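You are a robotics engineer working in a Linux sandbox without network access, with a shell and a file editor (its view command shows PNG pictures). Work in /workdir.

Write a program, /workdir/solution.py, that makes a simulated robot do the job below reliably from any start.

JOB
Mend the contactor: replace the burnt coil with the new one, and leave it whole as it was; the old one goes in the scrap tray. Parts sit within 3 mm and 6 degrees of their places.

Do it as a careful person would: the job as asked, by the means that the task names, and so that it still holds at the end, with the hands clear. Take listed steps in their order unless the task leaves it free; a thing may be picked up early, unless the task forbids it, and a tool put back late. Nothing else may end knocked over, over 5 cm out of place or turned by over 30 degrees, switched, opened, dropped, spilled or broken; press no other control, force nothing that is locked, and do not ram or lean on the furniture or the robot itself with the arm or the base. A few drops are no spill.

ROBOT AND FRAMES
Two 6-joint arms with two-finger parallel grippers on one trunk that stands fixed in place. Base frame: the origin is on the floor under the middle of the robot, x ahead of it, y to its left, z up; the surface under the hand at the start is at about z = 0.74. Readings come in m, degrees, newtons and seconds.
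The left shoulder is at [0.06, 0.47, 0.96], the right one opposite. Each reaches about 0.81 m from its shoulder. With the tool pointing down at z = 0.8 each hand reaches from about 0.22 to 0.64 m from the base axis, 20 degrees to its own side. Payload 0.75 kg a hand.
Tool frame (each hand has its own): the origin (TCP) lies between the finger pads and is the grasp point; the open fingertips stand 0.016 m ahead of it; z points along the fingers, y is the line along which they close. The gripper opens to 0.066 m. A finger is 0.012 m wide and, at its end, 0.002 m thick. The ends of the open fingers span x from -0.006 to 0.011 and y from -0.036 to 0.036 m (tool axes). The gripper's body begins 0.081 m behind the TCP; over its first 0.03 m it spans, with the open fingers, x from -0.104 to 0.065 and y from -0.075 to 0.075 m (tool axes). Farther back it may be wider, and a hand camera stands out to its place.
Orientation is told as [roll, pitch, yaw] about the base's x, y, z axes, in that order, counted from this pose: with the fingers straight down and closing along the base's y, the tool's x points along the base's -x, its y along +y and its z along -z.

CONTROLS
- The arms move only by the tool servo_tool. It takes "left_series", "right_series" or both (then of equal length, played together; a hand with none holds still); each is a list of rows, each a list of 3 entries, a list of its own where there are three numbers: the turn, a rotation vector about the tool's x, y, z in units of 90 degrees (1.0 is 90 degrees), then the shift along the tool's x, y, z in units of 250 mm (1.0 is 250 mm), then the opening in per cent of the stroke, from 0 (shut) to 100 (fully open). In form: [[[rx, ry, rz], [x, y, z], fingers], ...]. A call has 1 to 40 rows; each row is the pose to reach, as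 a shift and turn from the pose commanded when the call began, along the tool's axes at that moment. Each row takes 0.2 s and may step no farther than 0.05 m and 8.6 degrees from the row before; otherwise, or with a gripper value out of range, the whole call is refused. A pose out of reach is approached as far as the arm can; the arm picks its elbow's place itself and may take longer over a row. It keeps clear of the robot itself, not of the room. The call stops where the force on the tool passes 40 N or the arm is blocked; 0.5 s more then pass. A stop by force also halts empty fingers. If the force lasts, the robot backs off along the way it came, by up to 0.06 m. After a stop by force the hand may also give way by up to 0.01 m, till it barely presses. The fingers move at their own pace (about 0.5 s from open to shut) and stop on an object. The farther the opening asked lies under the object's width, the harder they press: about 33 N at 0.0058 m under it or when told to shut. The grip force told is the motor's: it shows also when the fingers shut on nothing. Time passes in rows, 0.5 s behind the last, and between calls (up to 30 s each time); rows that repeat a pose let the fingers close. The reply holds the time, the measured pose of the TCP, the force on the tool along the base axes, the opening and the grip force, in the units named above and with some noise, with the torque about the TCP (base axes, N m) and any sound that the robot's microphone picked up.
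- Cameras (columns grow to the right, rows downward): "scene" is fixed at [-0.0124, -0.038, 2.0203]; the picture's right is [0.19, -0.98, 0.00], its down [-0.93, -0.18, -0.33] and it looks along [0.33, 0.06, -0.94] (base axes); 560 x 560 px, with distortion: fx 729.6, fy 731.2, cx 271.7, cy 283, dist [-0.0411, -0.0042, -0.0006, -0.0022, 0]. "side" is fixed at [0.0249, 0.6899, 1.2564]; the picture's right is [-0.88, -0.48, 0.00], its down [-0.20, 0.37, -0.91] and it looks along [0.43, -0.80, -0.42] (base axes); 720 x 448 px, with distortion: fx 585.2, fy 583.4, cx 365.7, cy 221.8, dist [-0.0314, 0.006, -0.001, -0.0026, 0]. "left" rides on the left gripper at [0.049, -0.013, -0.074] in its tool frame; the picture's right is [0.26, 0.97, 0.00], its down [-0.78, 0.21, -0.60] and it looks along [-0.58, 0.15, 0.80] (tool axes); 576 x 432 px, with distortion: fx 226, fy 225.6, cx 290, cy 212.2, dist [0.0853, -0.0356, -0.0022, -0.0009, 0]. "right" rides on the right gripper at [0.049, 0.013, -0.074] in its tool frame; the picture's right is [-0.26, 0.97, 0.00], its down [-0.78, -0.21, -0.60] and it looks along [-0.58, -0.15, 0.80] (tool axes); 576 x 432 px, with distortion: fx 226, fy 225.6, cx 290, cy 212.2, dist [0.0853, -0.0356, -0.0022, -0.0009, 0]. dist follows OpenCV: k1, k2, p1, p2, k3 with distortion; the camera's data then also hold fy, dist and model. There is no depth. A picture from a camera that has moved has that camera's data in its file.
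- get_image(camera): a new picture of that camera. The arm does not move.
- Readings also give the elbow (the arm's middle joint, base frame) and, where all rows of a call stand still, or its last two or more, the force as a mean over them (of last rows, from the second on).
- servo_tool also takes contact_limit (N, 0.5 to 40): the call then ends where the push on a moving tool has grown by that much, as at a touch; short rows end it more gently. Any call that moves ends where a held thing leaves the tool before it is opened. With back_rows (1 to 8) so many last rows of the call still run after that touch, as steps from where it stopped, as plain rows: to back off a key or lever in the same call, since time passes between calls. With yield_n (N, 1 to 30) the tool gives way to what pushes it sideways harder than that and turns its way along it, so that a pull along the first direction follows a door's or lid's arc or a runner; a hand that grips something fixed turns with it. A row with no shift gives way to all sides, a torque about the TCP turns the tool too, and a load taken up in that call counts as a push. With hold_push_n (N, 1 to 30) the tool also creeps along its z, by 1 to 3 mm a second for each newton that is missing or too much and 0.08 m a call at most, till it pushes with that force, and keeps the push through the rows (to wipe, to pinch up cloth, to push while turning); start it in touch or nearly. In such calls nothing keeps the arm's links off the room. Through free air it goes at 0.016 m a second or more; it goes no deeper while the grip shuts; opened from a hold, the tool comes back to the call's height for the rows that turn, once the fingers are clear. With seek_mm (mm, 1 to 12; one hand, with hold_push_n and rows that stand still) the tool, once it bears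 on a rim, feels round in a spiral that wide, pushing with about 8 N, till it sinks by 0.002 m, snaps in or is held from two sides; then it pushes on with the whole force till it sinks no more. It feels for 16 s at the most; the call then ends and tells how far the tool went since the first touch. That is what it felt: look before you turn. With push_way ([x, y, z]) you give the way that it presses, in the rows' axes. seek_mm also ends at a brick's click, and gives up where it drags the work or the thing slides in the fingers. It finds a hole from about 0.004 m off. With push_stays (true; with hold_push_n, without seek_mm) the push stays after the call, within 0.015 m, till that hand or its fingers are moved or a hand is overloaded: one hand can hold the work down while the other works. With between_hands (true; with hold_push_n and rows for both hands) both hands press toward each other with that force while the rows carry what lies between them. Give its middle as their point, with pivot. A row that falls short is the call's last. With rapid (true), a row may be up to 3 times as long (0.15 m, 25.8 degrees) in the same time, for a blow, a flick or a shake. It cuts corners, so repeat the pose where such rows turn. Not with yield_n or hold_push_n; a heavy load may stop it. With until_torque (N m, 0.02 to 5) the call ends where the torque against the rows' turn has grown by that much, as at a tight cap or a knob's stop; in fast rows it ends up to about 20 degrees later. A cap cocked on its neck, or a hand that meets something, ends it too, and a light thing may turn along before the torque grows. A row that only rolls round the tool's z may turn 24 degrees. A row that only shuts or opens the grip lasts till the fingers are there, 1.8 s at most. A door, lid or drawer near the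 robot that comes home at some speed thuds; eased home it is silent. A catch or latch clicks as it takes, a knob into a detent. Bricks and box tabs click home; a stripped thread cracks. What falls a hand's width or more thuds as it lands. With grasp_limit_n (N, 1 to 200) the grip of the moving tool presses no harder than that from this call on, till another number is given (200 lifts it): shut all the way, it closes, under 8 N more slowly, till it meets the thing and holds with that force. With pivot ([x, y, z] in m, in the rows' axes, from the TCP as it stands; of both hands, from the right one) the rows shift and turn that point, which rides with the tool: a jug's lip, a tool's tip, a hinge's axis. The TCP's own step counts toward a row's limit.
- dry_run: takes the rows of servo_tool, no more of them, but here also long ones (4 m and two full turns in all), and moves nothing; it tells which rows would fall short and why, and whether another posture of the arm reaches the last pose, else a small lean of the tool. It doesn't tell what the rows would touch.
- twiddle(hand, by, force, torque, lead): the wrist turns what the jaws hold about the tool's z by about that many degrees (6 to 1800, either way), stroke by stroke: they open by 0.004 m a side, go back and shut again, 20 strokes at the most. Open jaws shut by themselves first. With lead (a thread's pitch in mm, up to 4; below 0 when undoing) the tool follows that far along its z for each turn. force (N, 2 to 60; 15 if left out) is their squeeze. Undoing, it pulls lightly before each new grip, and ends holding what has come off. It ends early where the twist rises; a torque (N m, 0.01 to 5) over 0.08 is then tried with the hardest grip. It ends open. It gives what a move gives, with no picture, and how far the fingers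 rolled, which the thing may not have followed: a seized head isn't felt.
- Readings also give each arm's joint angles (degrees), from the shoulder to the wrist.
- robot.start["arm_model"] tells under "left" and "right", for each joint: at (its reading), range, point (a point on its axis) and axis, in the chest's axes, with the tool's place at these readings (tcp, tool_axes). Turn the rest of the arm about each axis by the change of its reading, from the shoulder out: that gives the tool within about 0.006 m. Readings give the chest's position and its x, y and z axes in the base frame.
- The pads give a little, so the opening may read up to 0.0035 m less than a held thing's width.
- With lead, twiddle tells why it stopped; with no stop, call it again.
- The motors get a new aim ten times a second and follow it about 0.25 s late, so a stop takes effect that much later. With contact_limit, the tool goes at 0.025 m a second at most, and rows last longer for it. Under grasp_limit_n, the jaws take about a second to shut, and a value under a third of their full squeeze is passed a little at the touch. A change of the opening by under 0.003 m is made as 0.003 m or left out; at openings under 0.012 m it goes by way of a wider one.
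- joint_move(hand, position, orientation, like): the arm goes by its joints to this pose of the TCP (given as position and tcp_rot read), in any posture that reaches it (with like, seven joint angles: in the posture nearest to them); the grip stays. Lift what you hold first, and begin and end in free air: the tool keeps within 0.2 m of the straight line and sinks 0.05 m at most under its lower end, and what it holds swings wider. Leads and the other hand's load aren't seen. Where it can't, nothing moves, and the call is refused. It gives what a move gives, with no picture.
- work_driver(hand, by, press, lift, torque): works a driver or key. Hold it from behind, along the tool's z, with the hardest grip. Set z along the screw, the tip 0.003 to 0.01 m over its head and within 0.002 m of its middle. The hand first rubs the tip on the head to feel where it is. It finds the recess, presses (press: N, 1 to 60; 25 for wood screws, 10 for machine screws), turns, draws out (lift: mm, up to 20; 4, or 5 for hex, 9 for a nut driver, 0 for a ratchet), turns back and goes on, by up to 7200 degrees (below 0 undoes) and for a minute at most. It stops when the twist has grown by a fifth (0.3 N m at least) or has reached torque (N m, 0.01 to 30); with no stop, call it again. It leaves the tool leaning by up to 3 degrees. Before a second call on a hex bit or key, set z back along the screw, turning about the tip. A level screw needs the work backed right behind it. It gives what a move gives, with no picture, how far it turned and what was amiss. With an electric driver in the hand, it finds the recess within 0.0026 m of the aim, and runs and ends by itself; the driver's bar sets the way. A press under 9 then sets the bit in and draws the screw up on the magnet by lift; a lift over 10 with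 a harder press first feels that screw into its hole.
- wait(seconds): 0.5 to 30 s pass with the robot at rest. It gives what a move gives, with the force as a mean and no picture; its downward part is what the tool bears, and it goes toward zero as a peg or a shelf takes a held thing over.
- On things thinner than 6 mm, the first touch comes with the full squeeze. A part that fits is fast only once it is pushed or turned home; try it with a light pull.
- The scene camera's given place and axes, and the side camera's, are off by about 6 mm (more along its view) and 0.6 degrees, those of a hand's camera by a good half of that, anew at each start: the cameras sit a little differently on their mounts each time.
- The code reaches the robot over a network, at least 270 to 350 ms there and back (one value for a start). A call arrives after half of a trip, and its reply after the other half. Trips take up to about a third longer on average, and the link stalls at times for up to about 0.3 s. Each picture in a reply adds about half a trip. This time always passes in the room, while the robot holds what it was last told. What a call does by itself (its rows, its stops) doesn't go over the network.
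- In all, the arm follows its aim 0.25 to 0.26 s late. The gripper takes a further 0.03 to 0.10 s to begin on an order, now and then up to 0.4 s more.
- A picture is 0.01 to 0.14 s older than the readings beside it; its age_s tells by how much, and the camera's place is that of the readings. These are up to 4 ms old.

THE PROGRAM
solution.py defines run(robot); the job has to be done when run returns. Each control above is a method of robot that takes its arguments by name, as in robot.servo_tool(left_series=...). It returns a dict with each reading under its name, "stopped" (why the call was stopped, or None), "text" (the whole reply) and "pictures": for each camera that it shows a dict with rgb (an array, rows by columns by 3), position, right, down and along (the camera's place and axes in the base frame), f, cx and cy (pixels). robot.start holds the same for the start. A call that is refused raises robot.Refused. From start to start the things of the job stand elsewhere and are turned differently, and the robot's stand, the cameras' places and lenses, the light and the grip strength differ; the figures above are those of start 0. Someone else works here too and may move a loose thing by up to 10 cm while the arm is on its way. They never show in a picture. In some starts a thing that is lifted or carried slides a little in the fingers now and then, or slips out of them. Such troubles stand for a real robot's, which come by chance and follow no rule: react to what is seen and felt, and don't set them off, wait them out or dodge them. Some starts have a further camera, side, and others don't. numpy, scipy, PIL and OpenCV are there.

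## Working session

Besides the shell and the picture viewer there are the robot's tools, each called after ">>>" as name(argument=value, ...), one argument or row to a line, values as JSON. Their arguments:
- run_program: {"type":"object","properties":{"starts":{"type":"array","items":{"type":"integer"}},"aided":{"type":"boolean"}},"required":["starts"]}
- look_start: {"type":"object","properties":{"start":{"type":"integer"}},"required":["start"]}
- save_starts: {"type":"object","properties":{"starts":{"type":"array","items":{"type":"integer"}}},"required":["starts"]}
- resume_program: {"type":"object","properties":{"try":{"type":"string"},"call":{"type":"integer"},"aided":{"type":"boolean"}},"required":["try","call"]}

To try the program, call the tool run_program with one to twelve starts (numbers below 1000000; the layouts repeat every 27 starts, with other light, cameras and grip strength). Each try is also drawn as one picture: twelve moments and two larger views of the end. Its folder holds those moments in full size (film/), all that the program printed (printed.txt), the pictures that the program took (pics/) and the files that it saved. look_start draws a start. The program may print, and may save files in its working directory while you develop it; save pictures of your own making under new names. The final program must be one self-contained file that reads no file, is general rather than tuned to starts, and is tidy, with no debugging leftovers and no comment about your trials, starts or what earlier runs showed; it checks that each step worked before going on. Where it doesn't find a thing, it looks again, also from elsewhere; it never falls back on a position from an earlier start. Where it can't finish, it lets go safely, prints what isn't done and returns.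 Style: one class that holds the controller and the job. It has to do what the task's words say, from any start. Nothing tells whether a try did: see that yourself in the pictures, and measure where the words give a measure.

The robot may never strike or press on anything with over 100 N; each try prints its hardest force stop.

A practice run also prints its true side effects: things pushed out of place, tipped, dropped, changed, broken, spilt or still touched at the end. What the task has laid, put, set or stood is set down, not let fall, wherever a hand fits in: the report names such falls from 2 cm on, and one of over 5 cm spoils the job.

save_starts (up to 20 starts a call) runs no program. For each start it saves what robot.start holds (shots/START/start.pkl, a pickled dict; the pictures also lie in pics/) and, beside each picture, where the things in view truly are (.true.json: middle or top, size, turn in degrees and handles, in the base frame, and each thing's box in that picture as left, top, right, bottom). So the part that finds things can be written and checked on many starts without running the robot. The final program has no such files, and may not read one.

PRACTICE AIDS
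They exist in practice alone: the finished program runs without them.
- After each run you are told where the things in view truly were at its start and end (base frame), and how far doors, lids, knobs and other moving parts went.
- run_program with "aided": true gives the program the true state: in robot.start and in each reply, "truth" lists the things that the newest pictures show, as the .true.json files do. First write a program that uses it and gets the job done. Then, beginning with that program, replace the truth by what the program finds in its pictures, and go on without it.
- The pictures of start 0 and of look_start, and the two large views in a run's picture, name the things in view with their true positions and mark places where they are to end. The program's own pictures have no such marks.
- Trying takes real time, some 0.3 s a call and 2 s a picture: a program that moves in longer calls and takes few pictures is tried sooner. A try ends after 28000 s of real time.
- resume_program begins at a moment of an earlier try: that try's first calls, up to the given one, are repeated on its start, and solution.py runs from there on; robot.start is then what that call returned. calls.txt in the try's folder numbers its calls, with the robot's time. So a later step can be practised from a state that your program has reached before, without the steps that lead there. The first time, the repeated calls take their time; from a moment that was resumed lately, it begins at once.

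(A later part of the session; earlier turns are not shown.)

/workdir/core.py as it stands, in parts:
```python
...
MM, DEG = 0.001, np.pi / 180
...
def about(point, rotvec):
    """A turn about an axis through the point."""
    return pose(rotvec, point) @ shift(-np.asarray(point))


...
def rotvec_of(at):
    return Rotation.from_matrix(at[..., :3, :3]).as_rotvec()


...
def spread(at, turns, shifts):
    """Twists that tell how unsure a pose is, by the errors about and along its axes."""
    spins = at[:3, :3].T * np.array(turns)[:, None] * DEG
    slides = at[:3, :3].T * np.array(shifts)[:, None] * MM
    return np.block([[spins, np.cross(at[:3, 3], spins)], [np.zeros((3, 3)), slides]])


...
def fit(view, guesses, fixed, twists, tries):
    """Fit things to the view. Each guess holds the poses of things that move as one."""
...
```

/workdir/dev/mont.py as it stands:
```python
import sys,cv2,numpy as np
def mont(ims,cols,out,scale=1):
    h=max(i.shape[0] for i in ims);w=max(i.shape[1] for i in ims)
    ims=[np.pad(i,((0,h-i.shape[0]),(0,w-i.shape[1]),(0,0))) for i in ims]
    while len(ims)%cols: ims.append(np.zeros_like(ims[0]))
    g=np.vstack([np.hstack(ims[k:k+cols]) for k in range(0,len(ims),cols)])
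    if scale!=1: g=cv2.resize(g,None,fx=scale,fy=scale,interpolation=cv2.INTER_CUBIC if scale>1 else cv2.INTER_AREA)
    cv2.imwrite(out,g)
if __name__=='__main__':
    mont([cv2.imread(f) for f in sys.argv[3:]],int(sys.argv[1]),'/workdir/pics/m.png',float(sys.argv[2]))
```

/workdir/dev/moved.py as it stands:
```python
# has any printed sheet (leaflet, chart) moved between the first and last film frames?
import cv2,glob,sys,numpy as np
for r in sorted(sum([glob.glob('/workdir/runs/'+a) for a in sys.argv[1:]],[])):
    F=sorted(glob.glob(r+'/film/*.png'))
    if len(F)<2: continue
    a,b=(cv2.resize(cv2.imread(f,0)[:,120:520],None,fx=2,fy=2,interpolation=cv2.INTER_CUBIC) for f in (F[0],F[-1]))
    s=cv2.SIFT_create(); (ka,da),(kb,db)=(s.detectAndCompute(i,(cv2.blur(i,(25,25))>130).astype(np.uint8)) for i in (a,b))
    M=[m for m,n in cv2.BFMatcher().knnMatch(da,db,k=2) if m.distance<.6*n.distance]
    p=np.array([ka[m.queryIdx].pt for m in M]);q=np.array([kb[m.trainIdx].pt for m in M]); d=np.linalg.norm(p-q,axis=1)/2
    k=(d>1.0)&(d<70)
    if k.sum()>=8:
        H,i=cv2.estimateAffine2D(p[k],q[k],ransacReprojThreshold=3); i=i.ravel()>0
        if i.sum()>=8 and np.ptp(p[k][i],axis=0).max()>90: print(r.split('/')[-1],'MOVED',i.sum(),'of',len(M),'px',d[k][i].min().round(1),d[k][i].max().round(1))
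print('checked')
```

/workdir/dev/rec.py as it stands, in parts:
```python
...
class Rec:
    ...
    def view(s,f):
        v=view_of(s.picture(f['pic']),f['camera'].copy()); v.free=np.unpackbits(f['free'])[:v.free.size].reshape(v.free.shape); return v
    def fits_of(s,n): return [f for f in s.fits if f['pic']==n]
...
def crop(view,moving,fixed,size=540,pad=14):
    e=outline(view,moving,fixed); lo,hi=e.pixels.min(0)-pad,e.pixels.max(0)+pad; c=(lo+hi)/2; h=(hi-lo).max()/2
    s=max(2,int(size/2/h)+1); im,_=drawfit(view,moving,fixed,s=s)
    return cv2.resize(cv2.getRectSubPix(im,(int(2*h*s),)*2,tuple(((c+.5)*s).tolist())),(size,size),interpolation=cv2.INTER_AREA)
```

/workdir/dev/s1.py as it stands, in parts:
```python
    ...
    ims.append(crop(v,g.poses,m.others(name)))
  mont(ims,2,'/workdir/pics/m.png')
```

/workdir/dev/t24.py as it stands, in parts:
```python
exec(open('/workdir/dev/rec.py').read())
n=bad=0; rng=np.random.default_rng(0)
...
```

>>> run_program(
  starts=[99,102,103,104,105,106,107,108,109,110,112,113],
)

```text
start 99: the program ran to its end; ended at 404 s after 264 calls; force stops 0; side effects: none; picture: runs/035_start99/film.png
truly, at the start (base frame, m): new coil middle [0.321, 0.001, 0.755], turned -28.0 degrees; arc cover middle [0.5, 0.145, 0.809], turned -90.0 degrees; burnt coil middle [0.5, 0.145, 0.767], turned -90.0 degrees; scrap tray top [0.505, -0.07, 0.744], turned -90.0 degrees; scrap tray middle [0.505, -0.07, 0.755], turned -90.0 degrees; brown plug middle [0.385, -0.271, 0.746], turned -90.0 degrees; green plug middle [0.345, -0.283, 0.746], turned -90.0 degrees; blue plug middle [0.425, -0.271, 0.746], turned -90.0 degrees; grey plug middle [0.305, -0.295, 0.746], turned -90.0 degrees; black plug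 middle [0.465, -0.283, 0.746], turned -90.0 degrees
truly, at the end (base frame, m): new coil middle [0.501, 0.144, 0.767], turned -90.0 degrees; arc cover middle [0.5, 0.145, 0.809], turned -90.0 degrees; burnt coil middle [0.504, -0.07, 0.759], turned -45.0 degrees; scrap tray top [0.505, -0.07, 0.744], turned -90.0 degrees; grey plug middle [0.305, -0.295, 0.746], turned -90.0 degrees; green plug middle [0.345, -0.283, 0.746], turned -90.0 degrees; brown plug middle [0.385, -0.271, 0.746], turned -90.0 degrees; blue plug middle [0.425, -0.271, 0.746], turned -90.0 degrees; black plug middle [0.465, -0.283, 0.746], turned -90.0 degrees
  t=395 call 260 HEARD snap STOP None F=[-5.1, 5.1, 23.2] w=0.0
END t 404.1 calls 264 pics 49 cpu 52

start 102: the program ran to its end; ended at 508 s after 313 calls; force stops 0; side effects: none; picture: runs/035_start102/film.png
truly, at the start (base frame, m): new coil middle [0.34, -0.053, 0.755], turned 102.0 degrees; arc cover middle [0.45, 0.045, 0.809], turned -90.0 degrees; burnt coil middle [0.45, 0.045, 0.767], turned -90.0 degrees; scrap tray top [0.455, -0.17, 0.744], turned -90.0 degrees; scrap tray middle [0.455, -0.17, 0.755], turned -90.0 degrees; brown plug middle [0.335, -0.371, 0.746], turned -90.0 degrees; blue plug middle [0.375, -0.371, 0.746], turned -90.0 degrees; green plug middle [0.295, -0.383, 0.746], turned -90.0 degrees; black plug middle [0.415, -0.383, 0.746], turned -90.0 degrees; grey plug middle [0.255, -0.395, 0.746], turned -90.0 degrees; leaflet middle [0.652, 0.026, 0.873], turned -93.0 degrees
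truly, at the end (base frame, m): new coil middle [0.45, 0.044, 0.767], turned -90.0 degrees; arc cover middle [0.45, 0.045, 0.809], turned -90.0 degrees; burnt coil middle [0.454, -0.168, 0.759], turned 120.0 degrees; scrap tray top [0.455, -0.17, 0.744], turned -90.0 degrees; green plug middle [0.295, -0.383, 0.746], turned -90.0 degrees; grey plug middle [0.255, -0.395, 0.746], turned -90.0 degrees; brown plug middle [0.335, -0.371, 0.746], turned -90.0 degrees; blue plug middle [0.375, -0.371, 0.746], turned -90.0 degrees; black plug middle [0.415, -0.383, 0.746], turned -90.0 degrees; scrap tray middle [0.455, -0.17, 0.755], turned -90.0 degrees
  t=499 call 309 HEARD snap STOP None F=[5.7, -2.9, 23.5] w=0.0
END t 508.2 calls 313 pics 52 cpu 62

start 103: the program ran to its end; ended at 436 s after 273 calls; force stops 0; side effects: none; picture: runs/035_start103/film.png
truly, at the start (base frame, m): new coil middle [0.557, -0.105, 0.755], turned -175.0 degrees; arc cover middle [0.4, 0.045, 0.809], turned -90.0 degrees; burnt coil middle [0.4, 0.045, 0.767], turned -90.0 degrees; scrap tray top [0.374, -0.089, 0.744], turned -89.0 degrees; scrap tray middle [0.374, -0.089, 0.755], turned -89.0 degrees; blue plug middle [0.325, -0.371, 0.746], turned -90.0 degrees; brown plug middle [0.285, -0.371, 0.746], turned -90.0 degrees; black plug middle [0.365, -0.383, 0.746], turned -90.0 degrees; green plug middle [0.245, -0.383, 0.746], turned -90.0 degrees; grey plug middle [0.205, -0.395, 0.746], turned -90.0 degrees
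truly, at the end (base frame, m): new coil middle [0.401, 0.045, 0.767], turned -90.0 degrees; arc cover middle [0.4, 0.045, 0.809], turned -90.0 degrees; burnt coil middle [0.375, -0.09, 0.759], turned -89.0 degrees; scrap tray top [0.374, -0.089, 0.744], turned -89.0 degrees; black plug middle [0.365, -0.383, 0.746], turned -90.0 degrees; blue plug middle [0.325, -0.371, 0.746], turned -90.0 degrees; brown plug middle [0.285, -0.371, 0.746], turned -90.0 degrees; green plug middle [0.245, -0.383, 0.746], turned -90.0 degrees; grey plug middle [0.205, -0.395, 0.746], turned -90.0 degrees; wiring chart middle [0.699, -0.47, 0.873], turned -90.0 degrees; scrap tray middle [0.374, -0.089, 0.755], turned -89.0 degrees
Trouble: the cover left the fingers.
  t=427 call 269 HEARD snap STOP None F=[-15.0, 19.1, 22.7] w=0.0
END t 436.3 calls 273 pics 48 cpu 56

start 104: the program ran to its end; ended at 441 s after 281 calls; force stops 0; side effects: none; picture: runs/035_start104/film.png
truly, at the start (base frame, m): new coil middle [0.315, 0.1, 0.755], turned 16.0 degrees; arc cover middle [0.45, 0.145, 0.809], turned -90.0 degrees; burnt coil middle [0.45, 0.145, 0.767], turned -90.0 degrees; scrap tray top [0.455, -0.07, 0.744], turned -90.0 degrees; scrap tray middle [0.455, -0.07, 0.755], turned -90.0 degrees; brown plug middle [0.335, -0.271, 0.746], turned -90.0 degrees; blue plug middle [0.375, -0.271, 0.746], turned -90.0 degrees; leaflet middle [0.671, 0.192, 0.873], turned -92.0 degrees; green plug middle [0.295, -0.283, 0.746], turned -90.0 degrees; black plug middle [0.415, -0.283, 0.746], turned -90.0 degrees; grey plug middle [0.255, -0.295, 0.746], turned -90.0 degrees
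truly, at the end (base frame, m): new coil middle [0.451, 0.145, 0.767], turned -90.0 degrees; arc cover middle [0.45, 0.145, 0.809], turned -90.0 degrees; burnt coil middle [0.455, -0.069, 0.759], turned -135.0 degrees; scrap tray top [0.455, -0.07, 0.744], turned -90.0 degrees; green plug middle [0.295, -0.283, 0.746], turned -90.0 degrees; grey plug middle [0.255, -0.295, 0.746], turned -90.0 degrees; brown plug middle [0.335, -0.271, 0.746], turned -90.0 degrees; blue plug middle [0.375, -0.271, 0.746], turned -90.0 degrees; black plug middle [0.415, -0.283, 0.746], turned -90.0 degrees
Trouble: the new coil left the fingers.
  t=432 call 277 HEARD snap STOP None F=[1.0, -2.8, 21.7] w=0.0
END t 440.6 calls 281 pics 52 cpu 68

start 105: the program ran to its end; ended at 511 s after 273 calls; force stops 0; side effects: none; picture: runs/035_start105/film.png
truly, at the start (base frame, m): new coil middle [0.368, 0.007, 0.755], turned -56.0 degrees; arc cover middle [0.5, 0.095, 0.809], turned -90.0 degrees; burnt coil middle [0.5, 0.095, 0.767], turned -90.0 degrees; scrap tray top [0.501, -0.059, 0.744], turned -38.0 degrees; scrap tray middle [0.501, -0.059, 0.755], turned -38.0 degrees; brown plug middle [0.385, -0.321, 0.746], turned -90.0 degrees; green plug middle [0.345, -0.333, 0.746], turned -90.0 degrees; blue plug middle [0.425, -0.321, 0.746], turned -90.0 degrees; grey plug middle [0.305, -0.345, 0.746], turned -90.0 degrees; black plug middle [0.465, -0.333, 0.746], turned -90.0 degrees; leaflet middle [0.765, 0.143, 0.873], turned -85.0 degrees
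truly, at the end (base frame, m): new coil middle [0.5, 0.095, 0.767], turned -89.0 degrees; arc cover middle [0.5, 0.095, 0.809], turned -90.0 degrees; burnt coil middle [0.499, -0.061, 0.759], turned -127.0 degrees; scrap tray top [0.501, -0.059, 0.744], turned -38.0 degrees; grey plug middle [0.305, -0.345, 0.746], turned -90.0 degrees; green plug middle [0.345, -0.333, 0.746], turned -90.0 degrees; brown plug middle [0.385, -0.321, 0.746], turned -90.0 degrees; blue plug middle [0.425, -0.321, 0.746], turned -90.0 degrees; black plug middle [0.465, -0.333, 0.746], turned -90.0 degrees
Trouble: the burnt coil is not where it was expected.
  t=501 call 269 HEARD snap STOP None F=[-2.9, 3.7, 24.8] w=0.0
END t 511.3 calls 273 pics 51 cpu 83

start 106: the program ran to its end; ended at 508 s after 331 calls; force stops 0; side effects: none; picture: runs/035_start106/film.png
truly, at the start (base frame, m): new coil middle [0.528, -0.039, 0.755], turned 29.0 degrees; arc cover middle [0.5, 0.145, 0.809], turned -90.0 degrees; burnt coil middle [0.5, 0.145, 0.767], turned -90.0 degrees; scrap tray top [0.356, -0.087, 0.744], turned -142.0 degrees; scrap tray middle [0.356, -0.087, 0.755], turned -142.0 degrees; brown plug middle [0.385, -0.271, 0.746], turned -90.0 degrees; green plug middle [0.345, -0.283, 0.746], turned -90.0 degrees; blue plug middle [0.425, -0.271, 0.746], turned -90.0 degrees; grey plug middle [0.305, -0.295, 0.746], turned -90.0 degrees; black plug middle [0.465, -0.283, 0.746], turned -90.0 degrees
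truly, at the end (base frame, m): new coil middle [0.5, 0.145, 0.767], turned -90.0 degrees; arc cover middle [0.5, 0.145, 0.809], turned -90.0 degrees; burnt coil middle [0.354, -0.081, 0.759], turned -51.0 degrees; scrap tray top [0.356, -0.087, 0.744], turned -142.0 degrees; grey plug middle [0.305, -0.295, 0.746], turned -90.0 degrees; green plug middle [0.345, -0.283, 0.746], turned -90.0 degrees; brown plug middle [0.385, -0.271, 0.746], turned -90.0 degrees; blue plug middle [0.425, -0.271, 0.746], turned -90.0 degrees; black plug middle [0.465, -0.283, 0.746], turned -90.0 degrees; scrap tray middle [0.356, -0.087, 0.755], turned -142.0 degrees
Trouble: the armature left the fingers.
  t=500 call 327 HEARD snap STOP None F=[-2.6, 3.6, 21.7] w=0.0
END t 508.0 calls 331 pics 57 cpu 62

start 107: the program ran to its end; ended at 444 s after 280 calls; force stops 0; side effects: none; picture: runs/035_start107/film.png
truly, at the start (base frame, m): new coil middle [0.316, -0.001, 0.755], turned -69.0 degrees; arc cover middle [0.45, 0.095, 0.809], turned -90.0 degrees; burnt coil middle [0.45, 0.095, 0.767], turned -90.0 degrees; scrap tray top [0.455, -0.12, 0.744], turned -90.0 degrees; scrap tray middle [0.455, -0.12, 0.755], turned -90.0 degrees; brown plug middle [0.335, -0.321, 0.746], turned -90.0 degrees; blue plug middle [0.375, -0.321, 0.746], turned -90.0 degrees; green plug middle [0.295, -0.333, 0.746], turned -90.0 degrees; black plug middle [0.415, -0.333, 0.746], turned -90.0 degrees; grey plug middle [0.255, -0.345, 0.746], turned -90.0 degrees; leaflet middle [0.689, 0.028, 0.873], turned -90.0 degrees
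truly, at the end (base frame, m): new coil middle [0.451, 0.095, 0.767], turned 90.0 degrees; arc cover middle [0.45, 0.095, 0.809], turned -90.0 degrees; burnt coil middle [0.457, -0.121, 0.759], turned -45.0 degrees; scrap tray top [0.455, -0.12, 0.744], turned -90.0 degrees; green plug middle [0.295, -0.333, 0.746], turned -90.0 degrees; grey plug middle [0.255, -0.345, 0.746], turned -90.0 degrees; brown plug middle [0.335, -0.321, 0.746], turned -90.0 degrees; blue plug middle [0.375, -0.321, 0.746], turned -90.0 degrees; black plug middle [0.415, -0.333, 0.746], turned -90.0 degrees; scrap tray middle [0.455, -0.12, 0.755], turned -90.0 degrees
Trouble: the carrier is not where it was expected.
  t=435 call 276 HEARD snap STOP None F=[-6.7, 5.2, 22.6] w=0.0
END t 444.1 calls 280 pics 53 cpu 61

start 108: the program ran to its end; ended at 406 s after 257 calls; force stops 0; side effects: none; picture: runs/035_start108/film.png
truly, at the start (base frame, m): new coil middle [0.405, -0.106, 0.755], turned -133.0 degrees; arc cover middle [0.45, 0.095, 0.809], turned -90.0 degrees; burnt coil middle [0.45, 0.095, 0.767], turned -90.0 degrees; scrap tray top [0.329, 0.059, 0.744], turned 97.0 degrees; scrap tray middle [0.329, 0.059, 0.755], turned 97.0 degrees; brown plug middle [0.335, -0.321, 0.746], turned -90.0 degrees; blue plug middle [0.375, -0.321, 0.746], turned -90.0 degrees; green plug middle [0.295, -0.333, 0.746], turned -90.0 degrees; black plug middle [0.415, -0.333, 0.746], turned -90.0 degrees; grey plug middle [0.255, -0.345, 0.746], turned -90.0 degrees; leaflet middle [0.699, 0.05, 0.873], turned -98.0 degrees
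truly, at the end (base frame, m): new coil middle [0.451, 0.094, 0.767], turned -90.0 degrees; arc cover middle [0.45, 0.095, 0.809], turned -90.0 degrees; burnt coil middle [0.329, 0.059, 0.759], turned -54.0 degrees; scrap tray top [0.329, 0.059, 0.744], turned 97.0 degrees; green plug middle [0.295, -0.333, 0.746], turned -90.0 degrees; brown plug middle [0.335, -0.321, 0.746], turned -90.0 degrees; blue plug middle [0.375, -0.321, 0.746], turned -90.0 degrees; grey plug middle [0.255, -0.345, 0.746], turned -90.0 degrees; black plug middle [0.415, -0.333, 0.746], turned -90.0 degrees; wiring chart middle [0.749, -0.42, 0.873], turned -90.0 degrees
  t=396 call 253 HEARD snap STOP None F=[6.1, -3.2, 21.9] w=0.0
END t 405.4 calls 257 pics 47 cpu 50

start 109: the program ran to its end; ended at 450 s after 297 calls; force stops 0; side effects: none; picture: runs/035_start109/film.png
truly, at the start (base frame, m): new coil middle [0.4, -0.048, 0.755], turned 18.0 degrees; arc cover middle [0.5, 0.195, 0.809], turned -90.0 degrees; burnt coil middle [0.5, 0.195, 0.767], turned -90.0 degrees; scrap tray top [0.505, -0.02, 0.744], turned -90.0 degrees; scrap tray middle [0.505, -0.02, 0.755], turned -90.0 degrees; brown plug middle [0.385, -0.221, 0.746], turned -90.0 degrees; green plug middle [0.345, -0.233, 0.746], turned -90.0 degrees; blue plug middle [0.425, -0.221, 0.746], turned -90.0 degrees; grey plug middle [0.305, -0.245, 0.746], turned -90.0 degrees; black plug middle [0.465, -0.233, 0.746], turned -90.0 degrees
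truly, at the end (base frame, m): new coil middle [0.5, 0.195, 0.767], turned -90.0 degrees; arc cover middle [0.5, 0.195, 0.809], turned -90.0 degrees; burnt coil middle [0.505, -0.018, 0.759], turned -135.0 degrees; scrap tray top [0.505, -0.02, 0.744], turned -90.0 degrees; grey plug middle [0.305, -0.245, 0.746], turned -90.0 degrees; green plug middle [0.345, -0.233, 0.746], turned -90.0 degrees; brown plug middle [0.385, -0.221, 0.746], turned -90.0 degrees; blue plug middle [0.425, -0.221, 0.746], turned -90.0 degrees; black plug middle [0.465, -0.233, 0.746], turned -90.0 degrees
  t=441 call 293 HEARD snap STOP None F=[2.8, 0.2, 22.1] w=0.0
END t 449.5 calls 297 pics 53 cpu 61

start 110: the program ran to its end; ended at 346 s after 223 calls; force stops 0; side effects: none; picture: runs/035_start110/film.png
truly, at the start (base frame, m): new coil middle [0.34, 0.041, 0.755], turned -177.0 degrees; arc cover middle [0.45, 0.095, 0.809], turned -90.0 degrees; burnt coil middle [0.45, 0.095, 0.767], turned -90.0 degrees; scrap tray top [0.412, -0.08, 0.744], turned -176.0 degrees; scrap tray middle [0.412, -0.08, 0.755], turned -176.0 degrees; leaflet middle [0.636, 0.079, 0.873], turned -82.0 degrees; brown plug middle [0.335, -0.321, 0.746], turned -90.0 degrees; green plug middle [0.295, -0.333, 0.746], turned -90.0 degrees; blue plug middle [0.375, -0.321, 0.746], turned -90.0 degrees; grey plug middle [0.255, -0.345, 0.746], turned -90.0 degrees; black plug middle [0.415, -0.333, 0.746], turned -90.0 degrees
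truly, at the end (base frame, m): new coil middle [0.45, 0.095, 0.767], turned -90.0 degrees; arc cover middle [0.45, 0.095, 0.809], turned -90.0 degrees; burnt coil middle [0.408, -0.08, 0.759], turned -41.0 degrees; scrap tray top [0.412, -0.08, 0.744], turned -176.0 degrees; green plug middle [0.295, -0.333, 0.746], turned -90.0 degrees; grey plug middle [0.255, -0.345, 0.746], turned -90.0 degrees; brown plug middle [0.335, -0.321, 0.746], turned -90.0 degrees; blue plug middle [0.375, -0.321, 0.746], turned -90.0 degrees; black plug middle [0.415, -0.333, 0.746], turned -90.0 degrees; wiring chart middle [0.749, -0.42, 0.873], turned -90.0 degrees
  t=337 call 219 HEARD snap STOP None F=[-13.2, 14.5, 19.6] w=0.0
END t 346.2 calls 223 pics 43 cpu 47

start 112: the program ran to its end; ended at 409 s after 252 calls; force stops 0; side effects: none; picture: runs/035_start112/film.png
truly, at the start (base frame, m): new coil middle [0.329, 0.031, 0.755], turned 119.0 degrees; arc cover middle [0.45, 0.095, 0.809], turned -90.0 degrees; burnt coil middle [0.45, 0.095, 0.767], turned -90.0 degrees; scrap tray top [0.455, -0.12, 0.744], turned -90.0 degrees; scrap tray middle [0.455, -0.12, 0.755], turned -90.0 degrees; blue plug middle [0.375, -0.321, 0.746], turned -90.0 degrees; brown plug middle [0.335, -0.321, 0.746], turned -90.0 degrees; black plug middle [0.415, -0.333, 0.746], turned -90.0 degrees; green plug middle [0.295, -0.333, 0.746], turned -90.0 degrees; grey plug middle [0.255, -0.345, 0.746], turned -90.0 degrees; leaflet middle [0.654, 0.084, 0.873], turned -92.0 degrees
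truly, at the end (base frame, m): new coil middle [0.449, 0.095, 0.767], turned -90.0 degrees; arc cover middle [0.45, 0.095, 0.809], turned -90.0 degrees; burnt coil middle [0.454, -0.121, 0.759], turned -135.0 degrees; scrap tray top [0.455, -0.12, 0.744], turned -90.0 degrees; green plug middle [0.295, -0.333, 0.746], turned -90.0 degrees; grey plug middle [0.255, -0.345, 0.746], turned -90.0 degrees; brown plug middle [0.335, -0.321, 0.746], turned -90.0 degrees; blue plug middle [0.375, -0.321, 0.746], turned -90.0 degrees; black plug middle [0.415, -0.333, 0.746], turned -90.0 degrees; scrap tray middle [0.455, -0.12, 0.755], turned -90.0 degrees
  t=399 call 248 HEARD snap STOP None F=[-0.2, 0.2, 23.3] w=0.0
END t 409.1 calls 252 pics 49 cpu 51

start 113: the program ran to its end; ended at 412 s after 260 calls; force stops 0; side effects: none; picture: runs/035_start113/film.png
truly, at the start (base frame, m): new coil middle [0.353, 0.118, 0.755], turned -172.0 degrees; arc cover middle [0.45, 0.045, 0.809], turned -90.0 degrees; burnt coil middle [0.45, 0.045, 0.767], turned -90.0 degrees; scrap tray top [0.455, -0.17, 0.744], turned -90.0 degrees; scrap tray middle [0.455, -0.17, 0.755], turned -90.0 degrees; brown plug middle [0.335, -0.371, 0.746], turned -90.0 degrees; green plug middle [0.295, -0.383, 0.746], turned -90.0 degrees; blue plug middle [0.375, -0.371, 0.746], turned -90.0 degrees; grey plug middle [0.255, -0.395, 0.746], turned -90.0 degrees
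truly, at the end (base frame, m): new coil middle [0.45, 0.044, 0.767], turned -90.0 degrees; arc cover middle [0.45, 0.045, 0.809], turned -90.0 degrees; burnt coil middle [0.455, -0.171, 0.759], turned -150.0 degrees; scrap tray top [0.455, -0.17, 0.744], turned -90.0 degrees; green plug middle [0.295, -0.383, 0.746], turned -90.0 degrees; brown plug middle [0.335, -0.371, 0.746], turned -90.0 degrees; blue plug middle [0.375, -0.371, 0.746], turned -90.0 degrees; grey plug middle [0.255, -0.395, 0.746], turned -90.0 degrees; black plug middle [0.415, -0.383, 0.746], turned -90.0 degrees; scrap tray middle [0.455, -0.17, 0.755], turned -90.0 degrees; wiring chart middle [0.749, -0.47, 0.873], turned -90.0 degrees
  t=403 call 256 HEARD snap STOP None F=[-5.6, 7.2, 23.4] w=0.0
END t 412.3 calls 260 pics 47 cpu 50
```

```bash
cd /workdir && python3 dev/moved.py '035*' | tail -14; grep -n "new coil" runs/035_start107/log.txt | cut -c1-200 | head -70
```

```text
035_start112 MOVED 8 of 410 px 19.1 53.9
checked
13:   fit p0 ['new coil'] s=0.93 n=174 u=1.3 d=[-5.75 -2.94  0.01] r=[0.   0.   5.24]
14:   fit p0 ['new coil'] s=0.92 n=174 u=3.3 d=[28.14 -5.68  0.04] r=[0.   0.   5.22]
15:   fit p0 ['new coil'] s=0.93 n=174 u=3.3 d=[12.48 24.76  0.02] r=[0.   0.   5.25]
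16:  t=9 p0 SEARCH new coil 0.93/174 [327.08   2.85] up=[0. 0. 1.]; 0.93/174 [326.97   2.78] up=[0. 0. 1.]; 0.92/174 [326.97   2.95] up=[0. 0. 1.];
189:t=194 call 122 p21 PLAN new coil->seat left via=seat up=[0. 0. 1.]>[0. 0. 1.] from [327.94   0.51 770.  ] lean -0 span 0.541 roll 5 to [464.72 100.25 782.  ] lean -0 span 0.549 roll -135
192:   fit p21 ['new coil'] s=0.85 n=307 u=1.0 d=[ 2.12 -3.02 -3.99] r=[0.35 0.15 0.1 ]
193:   fit p21 ['new coil'] s=0.85 n=307 u=0.1 d=[ 0.01 -0.01 -0.03] r=[0.04 0.01 0.01]
194:   fit p21 ['new coil'] s=0.39 n=304 u=1.9 d=[ 1.17 -0.51  0.36] r=[ 0.07  0.17 -0.05]
195:   fit p21 ['new coil'] s=0.61 n=296 u=0.2 d=[ 0.05 -0.03 -0.  ] r=[0.04 0.08 0.05]
196:   fit p21 ['new coil'] s=0.34 n=325 u=1.8 d=[ 1.15 -0.46  0.33] r=[ 0.02  0.15 -0.06]
197:   fit p21 ['new coil'] s=0.76 n=254 u=0.3 d=[ 0.07 -0.07  0.12] r=[0.07 0.09 0.03]
198:   fit p21 ['new coil'] s=0.48 n=285 u=2.0 d=[ 1.23 -0.61  0.4 ] r=[ 0.02  0.18 -0.03]
199:   fit p21 ['new coil'] s=0.76 n=255 u=0.3 d=[ 0.07 -0.08  0.11] r=[0.06 0.08 0.04]
200:   fit p21 ['new coil'] s=0.44 n=261 u=1.9 d=[ 1.2  -0.51  0.39] r=[ 0.08  0.17 -0.04]
202:   fit p22 ['new coil'] s=0.83 n=359 u=0.2 d=[-0.12  0.53 -0.07] r=[ 0.02  0.08 -0.04]
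203:   fit p22 ['new coil'] s=0.83 n=360 u=0.1 d=[-0.01  0.01  0.01] r=[0.02 0.02 0.01]
204:   fit p22 ['new coil'] s=0.36 n=350 u=1.8 d=[ 1.05 -0.49  0.49] r=[-0.05  0.09 -0.03]
205:   fit p22 ['new coil'] s=0.60 n=343 u=0.2 d=[-0.    0.02 -0.01] r=[-0.06  0.05 -0.01]
206:   fit p22 ['new coil'] s=0.33 n=355 u=1.8 d=[ 1.08 -0.51  0.45] r=[-0.02  0.1  -0.09]
207:   fit p22 ['new coil'] s=0.73 n=299 u=0.4 d=[ 0.03 -0.    0.21] r=[-0.04  0.06 -0.03]
208:   fit p22 ['new coil'] s=0.40 n=321 u=1.9 d=[ 1.16 -0.54  0.46] r=[-0.09  0.09 -0.02]
209:   fit p22 ['new coil'] s=0.74 n=300 u=0.3 d=[ 0.03 -0.01  0.21] r=[-0.05  0.07 -0.02]
210:   fit p22 ['new coil'] s=0.41 n=294 u=2.0 d=[ 1.26 -0.5   0.29] r=[-0.07  0.16 -0.03]
220:   fit p23 ['new coil'] s=0.78 n=311 u=1.5 d=[ 0.02 -0.14  0.05] r=[-0.01  0.    0.  ]
221:   fit p23 ['new coil'] s=0.82 n=309 u=0.3 d=[ 0.09 -0.39 -0.1 ] r=[-0.07 -0.04 -0.09]
222:   fit p23 ['new coil'] s=0.82 n=309 u=0.2 d=[ 0.09 -0.39 -0.11] r=[-0.09 -0.05 -0.12]
224:   fit p24 ['new coil'] s=0.83 n=309 u=0.2 d=[-0.01  0.01 -0.  ] r=[ 0.01  0.   -0.01]
225:   fit p24 ['new coil'] s=0.84 n=309 u=0.3 d=[-0.04  0.05 -0.07] r=[ 0.19  0.05 -0.08]
226:   fit p24 ['new coil'] s=0.84 n=311 u=0.1 d=[-0.05  0.05 -0.09] r=[ 0.28  0.04 -0.07]
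229:   fit p25 ['new coil'] s=0.85 n=309 u=0.4 d=[0.   0.03 0.02] r=[ 0.01  0.   -0.  ]
230:   fit p25 ['new coil'] s=0.86 n=309 u=0.4 d=[-0.01  0.08  0.03] r=[0.29 0.05 0.  ]
231:   fit p25 ['new coil'] s=0.86 n=309 u=0.1 d=[-0.01  0.07  0.06] r=[0.37 0.03 0.01]
235:   fit p26 ['new coil'] s=0.85 n=304 u=0.2 d=[0.   0.01 0.  ] r=[ 0.01 -0.    0.  ]
236:   fit p26 ['new coil'] s=0.86 n=302 u=0.3 d=[-0.01  0.05 -0.02] r=[ 0.2  -0.08  0.01]
237:   fit p26 ['new coil'] s=0.86 n=305 u=0.1 d=[-0.01  0.03  0.  ] r=[ 0.22 -0.09  0.01]
254:   fit p27 ['new coil'] s=0.92 n=305 u=1.1 d=[ 0.56 -0.26  0.17] r=[ 0.01  0.01 -0.1 ]
255:   fit p27 ['new coil'] s=0.92 n=308 u=0.4 d=[-0.05  0.29 -0.54] r=[ 0.03 -0.81 -0.21]
256:   fit p27 ['new coil'] s=0.93 n=306 u=0.7 d=[ 0.04 -0.11  0.44] r=[ 0.14  0.   -0.07]
257:   fit p27 ['new coil'] s=0.44 n=282 u=1.9 d=[-0.83  0.92  0.46] r=[ 0.03 -0.15 -0.09]
258:   fit p27 ['new coil'] s=0.69 n=289 u=0.7 d=[ 0.09 -0.06  0.44] r=[0.1  0.01 0.04]
259:   fit p27 ['new coil'] s=0.43 n=300 u=1.9 d=[-0.88  0.9   0.43] r=[ 0.03 -0.18 -0.07]
260:   fit p27 ['new coil'] s=0.85 n=248 u=1.0 d=[ 0.06 -0.05  0.65] r=[ 0.1  -0.01  0.01]
261:   fit p27 ['new coil'] s=0.55 n=253 u=2.0 d=[-0.94  0.99  0.38] r=[ 0.06 -0.18 -0.12]
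262:   fit p27 ['new coil'] s=0.84 n=249 u=0.9 d=[ 0.05 -0.04  0.64] r=[ 0.1  -0.01  0.  ]
263:   fit p27 ['new coil'] s=0.54 n=239 u=2.0 d=[-0.97  0.93  0.36] r=[ 0.01 -0.19 -0.1 ]
264:  t=251 SEATED? new coil [-0.57  0.25  0.17] [-0.01 -0.01 -0.1 ]
284:   fit p31 ['base', 'new coil'] s=0.76 n=573 u=0.8 d=[-0.2   0.27  1.01] r=[ 0.15 -0.01 -0.14]
292:   fit p32 ['base', 'new coil'] s=0.74 n=512 u=1.0 d=[ 0.17 -0.03 -1.27] r=[0.06 0.17 0.07]
301:   fit p33 ['base', 'new coil'] s=0.79 n=735 u=0.3 d=[-0.32 -0.24 -0.27] r=[-0.05 -0.04 -0.06]
345:   fit p41 ['base', 'new coil', 'armature'] s=0.71 n=576 u=0.7 d=[-0.12 -0.24 -0.7 ] r=[ 0.16 -0.16 -0.04]
352:   fit p42 ['base', 'new coil', 'armature'] s=0.67 n=531 u=0.5 d=[-0.1   0.55 -0.13] r=[0.19 0.15 0.05]
360:   fit p43 ['base', 'new coil', 'armature'] s=0.70 n=522 u=0.3 d=[ 0.25  0.03 -0.27] r=[0.02 0.03 0.08]
370:   fit p44 ['base', 'new coil', 'armature'] s=0.75 n=670 u=0.6 d=[-0.14 -0.42  0.35] r=[-0.28 -0.14 -0.23]
395:   fit p48 ['base', 'new coil', 'armature', 'carrier'] s=0.80 n=332 u=0.5 d=[ 0.11 -0.28 -0.53] r=[ 0.18 -0.13  0.13]
400:   fit p49 ['base', 'new coil', 'armature', 'carrier'] s=0.83 n=351 u=0.6 d=[-0.19  0.17 -0.31] r=[ 0.31  0.13 -0.22]
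406:   fit p50 ['base', 'new coil', 'armature', 'carrier'] s=0.80 n=307 u=0.6 d=[-0.39  0.54 -0.46] r=[ 0.11  0.12 -0.06]
412:   fit p51 ['base', 'new coil', 'armature', 'carrier'] s=0.79 n=310 u=1.1 d=[ 0.84 -0.41  1.19] r=[-0.06 -0.23 -0.07]
425:   fit p52 ['base', 'new coil', 'armature', 'carrier'] s=0.81 n=340 u=0.7 d=[-0.74 -0.28 -0.68] r=[0.26 0.28 0.09]
```

```bash
cd /workdir && sed -n 1,24p runs/035_start107/log.txt | cut -c1-200; cat > dev/t20.py <<'E'
exec(open('/workdir/dev/rec.py').read())
R=Rec('035_start107'); ims=[]
for n in (0,1,2,13,26,27):
    fs=R.fits_of(n); 
    best=max([x for x in fs if x['found'] and 'base' in x['found']['poses']],key=lambda x:x['found']['score']); v=R.view(best)
    im=crop(v,best['found']['poses'],best['fixed'],pad=10); cv2.putText(im,f'{n} {best["found"]["score"]:.2f} yaw {rotvec_of(best["found"]["poses"]["base"])[2]/DEG:.0f}',(5,20),0,.6,(255,255,255),2); ims.append(im)
mont(ims,3,'/workdir/pics/m.png')
E
python3 dev/t20.py; cat dev/moved.py
```

```text
   mount left 0.88 [ 48.47  -6.81 -72.48]
   mount right 0.88 [ 45.99  12.36 -69.34]
     mv t=4 travel n=15 z=238.2 e=[-0.  -0.1 -1.8] want=[ 49.81 -19.16  37.6    0.   -19.11  49.7 ] miss=[-0.05  0.45 -0.07  0.04  0.14  0.  ] F=[14.9, -0.1, 2.3]
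     mv t=9 travel n=18 z=240.0 e=[-1.8  0.9 -0. ] want=[-53.78 -40.28  56.61   0.01 -17.03 -53.6 ] miss=[ 0.28 -0.27  0.25 -0.12  0.13  0.5 ] F=[13.1, 1.4, 3.3]
   fit p0 ['base', 'cover'] s=0.74 n=452 u=0.5 d=[ 5.02 -1.61  0.02] r=[ 0.    0.01 -0.73]
   fit p0 ['base', 'cover'] s=0.19 n=207 u=0.8 d=[4.76 7.23 0.01] r=[-0.    0.    0.61]
   fit p0 ['base', 'cover'] s=0.24 n=160 u=1.0 d=[ 4.68 10.65  0.01] r=[-0.   -0.   -0.19]
  t=9 p0 SEARCH base 0.74/452 [464.69  97.75] up=[0. 0. 1.]; 0.24/160 [723.45 426.17] up=[0. 0. 1.]; 0.19/207 [332.3 410. ] up=[0. 0. 1.];
   fit p0 ['tray'] s=0.52 n=264 u=0.8 d=[ 6.41 -2.99  0.01] r=[ 0.   -0.   -1.07]
   fit p0 ['tray'] s=0.08 n=230 u=1.7 d=[13.58 -9.15  0.02] r=[ 0.    0.   -1.82]
   fit p0 ['tray'] s=0.38 n=208 u=2.9 d=[13.29 22.49  0.  ] r=[-0.   -0.   -0.47]
  t=9 p0 SEARCH tray 0.52/264 [ 466.22 -115.11] up=[0. 0. 1.]; 0.38/208 [ 538.2  -153.84] up=[0. 0. 1.];
   fit p0 ['new coil'] s=0.93 n=174 u=1.3 d=[-5.75 -2.94  0.01] r=[0.   0.   5.24]
   fit p0 ['new coil'] s=0.92 n=174 u=3.3 d=[28.14 -5.68  0.04] r=[0.   0.   5.22]
   fit p0 ['new coil'] s=0.93 n=174 u=3.3 d=[12.48 24.76  0.02] r=[0.   0.   5.25]
  t=9 p0 SEARCH new coil 0.93/174 [327.08   2.85] up=[0. 0. 1.]; 0.93/174 [326.97   2.78] up=[0. 0. 1.]; 0.92/174 [326.97   2.95] up=[0. 0. 1.];
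t=9 call 3 p1 PLAN cover->aside left via=aside up=[0. 0. 1.]>[0. 0. 1.] from [464.72  99.99 822.03] lean 15 span 0.518 roll 60 to [320.03 142.24 770.03] lean 15 span 0.380 roll 62
     mv t=19 travel n=18 z=140.8 e=[ 0.38  0.15 -0.21] want=[-37.39  50.31 -49.27 -13.44 -10.03  58.41] miss=[ 0.05 -0.06  0.18 -0.08 -0.29  0.09] F=[2.2, -1.1, 5.4]
   mount left 0.88 [ 48.47  -6.81 -72.48]
   fit p1 ['base', 'cover', 'carrier', 'armature', 'burnt coil'] s=0.90 n=954 u=1.8 d=[-12.01 -11.08   0.42] r=[-1.64 -1.49  1.7 ]
     mv t=23 glide n=4 z=111.8 e=[ 0.47  0.27 -0.95] want=[-2.49  0.11  5.82 -0.73 -8.6  -2.03] miss=[-0.    0.23 -0.28  0.24  0.25 -0.17] F=[2.2, -1.3, 4.9]
   mount left 0.88 [ 48.47  -6.81 -72.48]
   fit p2 ['base', 'cover', 'carrier', 'armature', 'burnt coil'] s=0.98 n=873 u=0.5 d=[ 0.82 -0.13  0.89] r=[-0.05 -0.17 -0.02]
     mv t=26 nudge n=1 z=102.2 e=[-2.09  1.17 -3.34] want=[ 0.    0.61  0.   -0.2  -0.48  0.25] miss=[-0.05  0.06  0.55 -0.02 -0.24 -0.15] F=[-10.2, 8.9, 2.8]
# has any printed sheet (leaflet, chart) moved between the first and last film frames?
import cv2,glob,sys,numpy as np
for r in sorted(sum([glob.glob('/workdir/runs/'+a) for a in sys.argv[1:]],[])):
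    F=sorted(glob.glob(r+'/film/*.png'))
    if len(F)<2: continue
    a,b=(cv2.resize(cv2.imread(f,0)[:,120:520],None,fx=2,fy=2,interpolation=cv2.INTER_CUBIC) for f in (F[0],F[-1]))
    s=cv2.SIFT_create(); (ka,da),(kb,db)=(s.detectAndCompute(i,(cv2.blur(i,(25,25))>130).astype(np.uint8)) for i in (a,b))
    M=[m for m,n in cv2.BFMatcher().knnMatch(da,db,k=2) if m.distance<.6*n.distance]
    p=np.array([ka[m.queryIdx].pt for m in M]);q=np.array([kb[m.trainIdx].pt for m in M]); d=np.linalg.norm(p-q,axis=1)/2
    k=(d>1.0)&(d<70)
    if k.sum()>=8:
        H,i=cv2.estimateAffine2D(p[k],q[k],ransacReprojThreshold=3); i=i.ravel()>0
        if i.sum()>=8 and np.ptp(p[k][i],axis=0).max()>90: print(r.split('/')[-1],'MOVED',i.sum(),'of',len(M),'px',d[k][i].min().round(1),d[k][i].max().round(1))
print('checked')
```

View /workdir/pics/m.png

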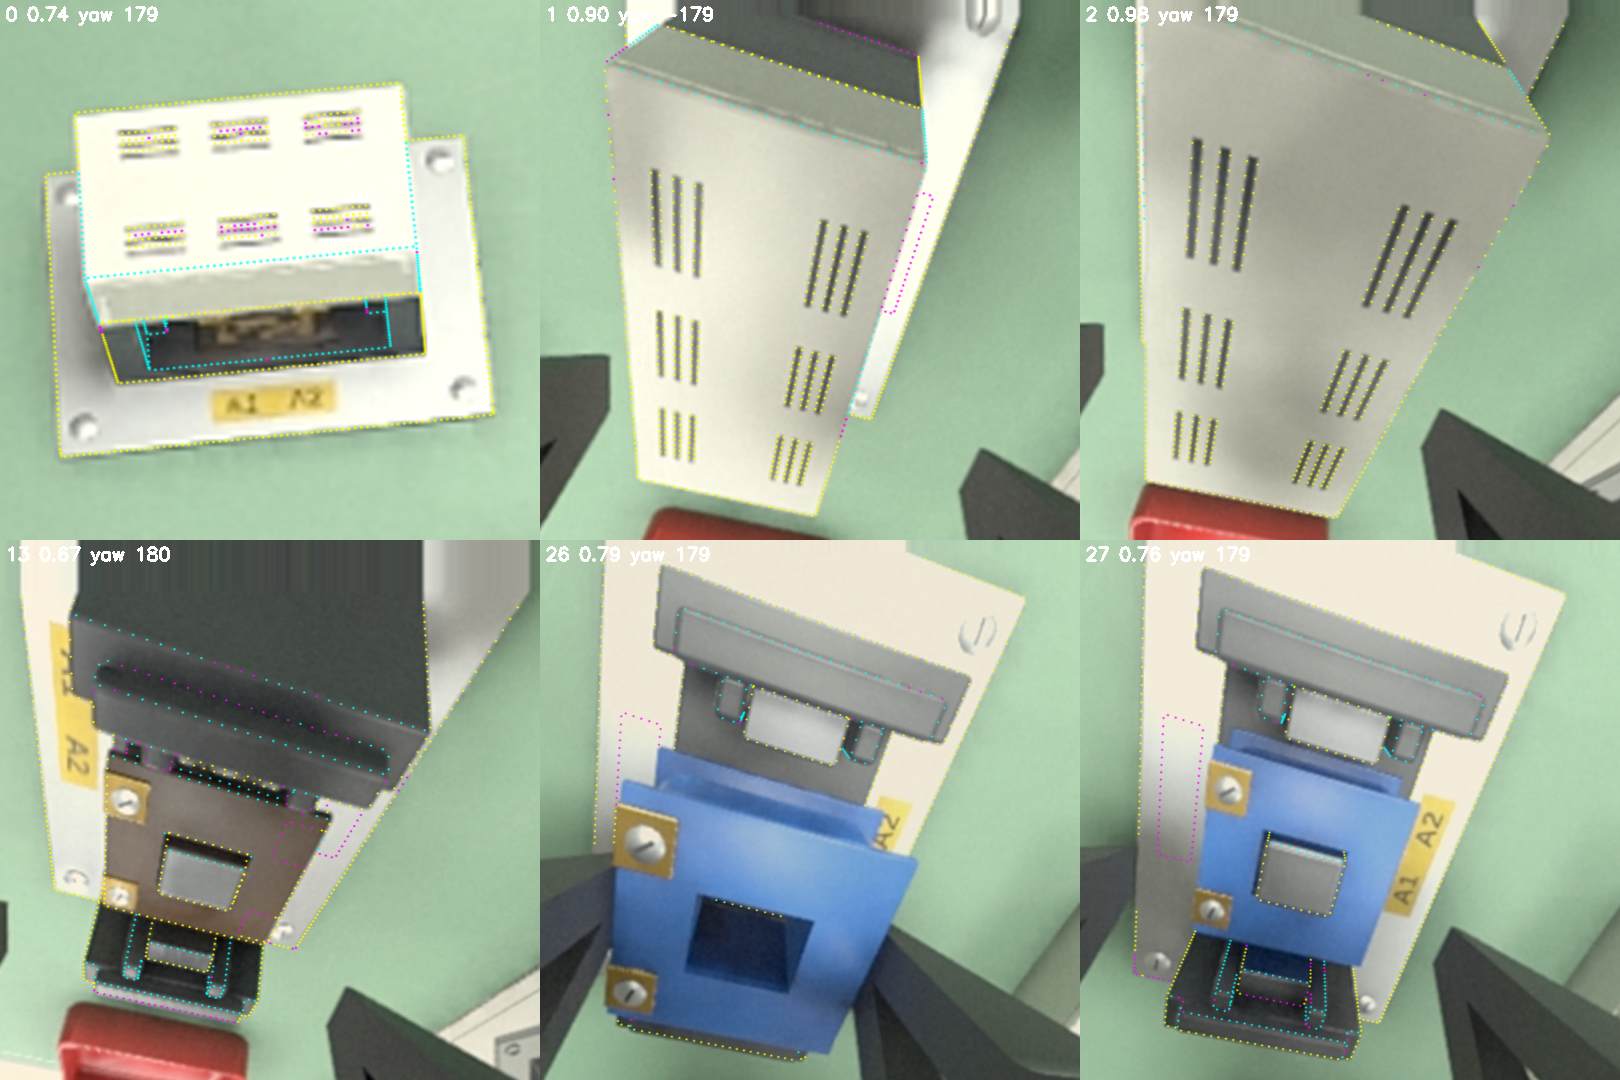

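```bash
cd /workdir && cat > dev/t25.py <<'E'
exec(open('/workdir/dev/rec.py').read())
import collections
out=collections.defaultdict(list)
for run in sys.argv[1:]:
  for d in sorted(glob.glob(f'/workdir/runs/{run}')):
    R=Rec(d.split('/')[-1]); first=True
    for f in R.fits:
        if not f['found'] or 'base' not in f['found']['poses'] or f['found']['score']<.45: continue
        P=f['found']['poses']; scene=f['camera'][2,3]>1.5
        if scene and not first or not scene and 'burnt coil' not in P: continue
        first=False
        v=R.view(f); at=P['base']; flip=about(at[:3,3],np.pi*at[:3,2])
        G=[P,{n:flip@p for n,p in P.items()}]
        if at[0,0]<0: G=G[::-1]
        fs=[fit(v,[g],f['fixed'],spread(at,(.5,)*3,(.7,)*3),1) for g in G]
        out['scene' if scene else len(P)].append((round(fs[0].evidence-fs[1].evidence,1),d.split('/')[-1],f['pic']))
for k,o in out.items():
    o.sort(); print(k,len(o),np.percentile([x[0] for x in o],[5,25,50,75]),o[:6])
E
time python3 dev/t25.py '035_*' '033_*' '030_*' '028_*'
```

```text
scene 48 [ 9.59 14.85 17.55 19.82] [(np.float64(-17.0), '035_start107', 0), (np.float64(6.5), '028_start54', 0), (np.float64(7.8), '028_start75', 0), (np.float64(12.9), '035_start102', 0), (np.float64(13.8), '033_start97', 0), (np.float64(14.1), '030_start86', 0)]
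5 96 [ 0.38  3.27 25.2  32.7 ] [(np.float64(-1.0), '033_start99', 2), (np.float64(-0.4), '028_start70', 2), (np.float64(-0.1), '035_start110', 2), (np.float64(0.3), '030_start93', 2), (np.float64(0.3), '035_start99', 2), (np.float64(0.4), '030_start86', 2)]
4 94 [60.44 76.62 82.45 88.83] [(np.float64(50.9), '033_start94', 6), (np.float64(55.2), '028_start78', 5), (np.float64(55.4), '030_start92', 5), (np.float64(56.1), '033_start95', 5), (np.float64(59.4), '035_start105', 5), (np.float64(61.0), '030_start92', 6)]
3 96 [ 96.42 107.52 114.8  122.33] [(np.float64(85.0), '030_start88', 10), (np.float64(85.7), '033_start94', 10), (np.float64(87.4), '028_start74', 10), (np.float64(94.8), '033_start111', 10), (np.float64(95.9), '028_start78', 9), (np.float64(96.6), '028_start74', 9)]
2 95 [ 70.43 101.9  114.7  123.5 ] [(np.float64(42.3), '035_start107', 13), (np.float64(53.2), '033_start116', 13), (np.float64(61.1), '035_start110', 14), (np.float64(64.3), '033_start94', 13), (np.float64(68.4), '028_start80', 11), (np.float64(71.3), '035_start107', 14)]
real	2m14.201s
user	2m12.883s
sys	0m1.092s
```

```bash
cd /workdir && python3 -c "
import cv2,glob,numpy as np
F=sorted(glob.glob('runs/035_start112/film/*.png')); a,b=cv2.imread(F[0]),cv2.imread(F[-1]); print(a.shape)
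cv2.imwrite('pics/m.png',np.hstack([a,b]))"
```

```text
(400, 640, 3)
```

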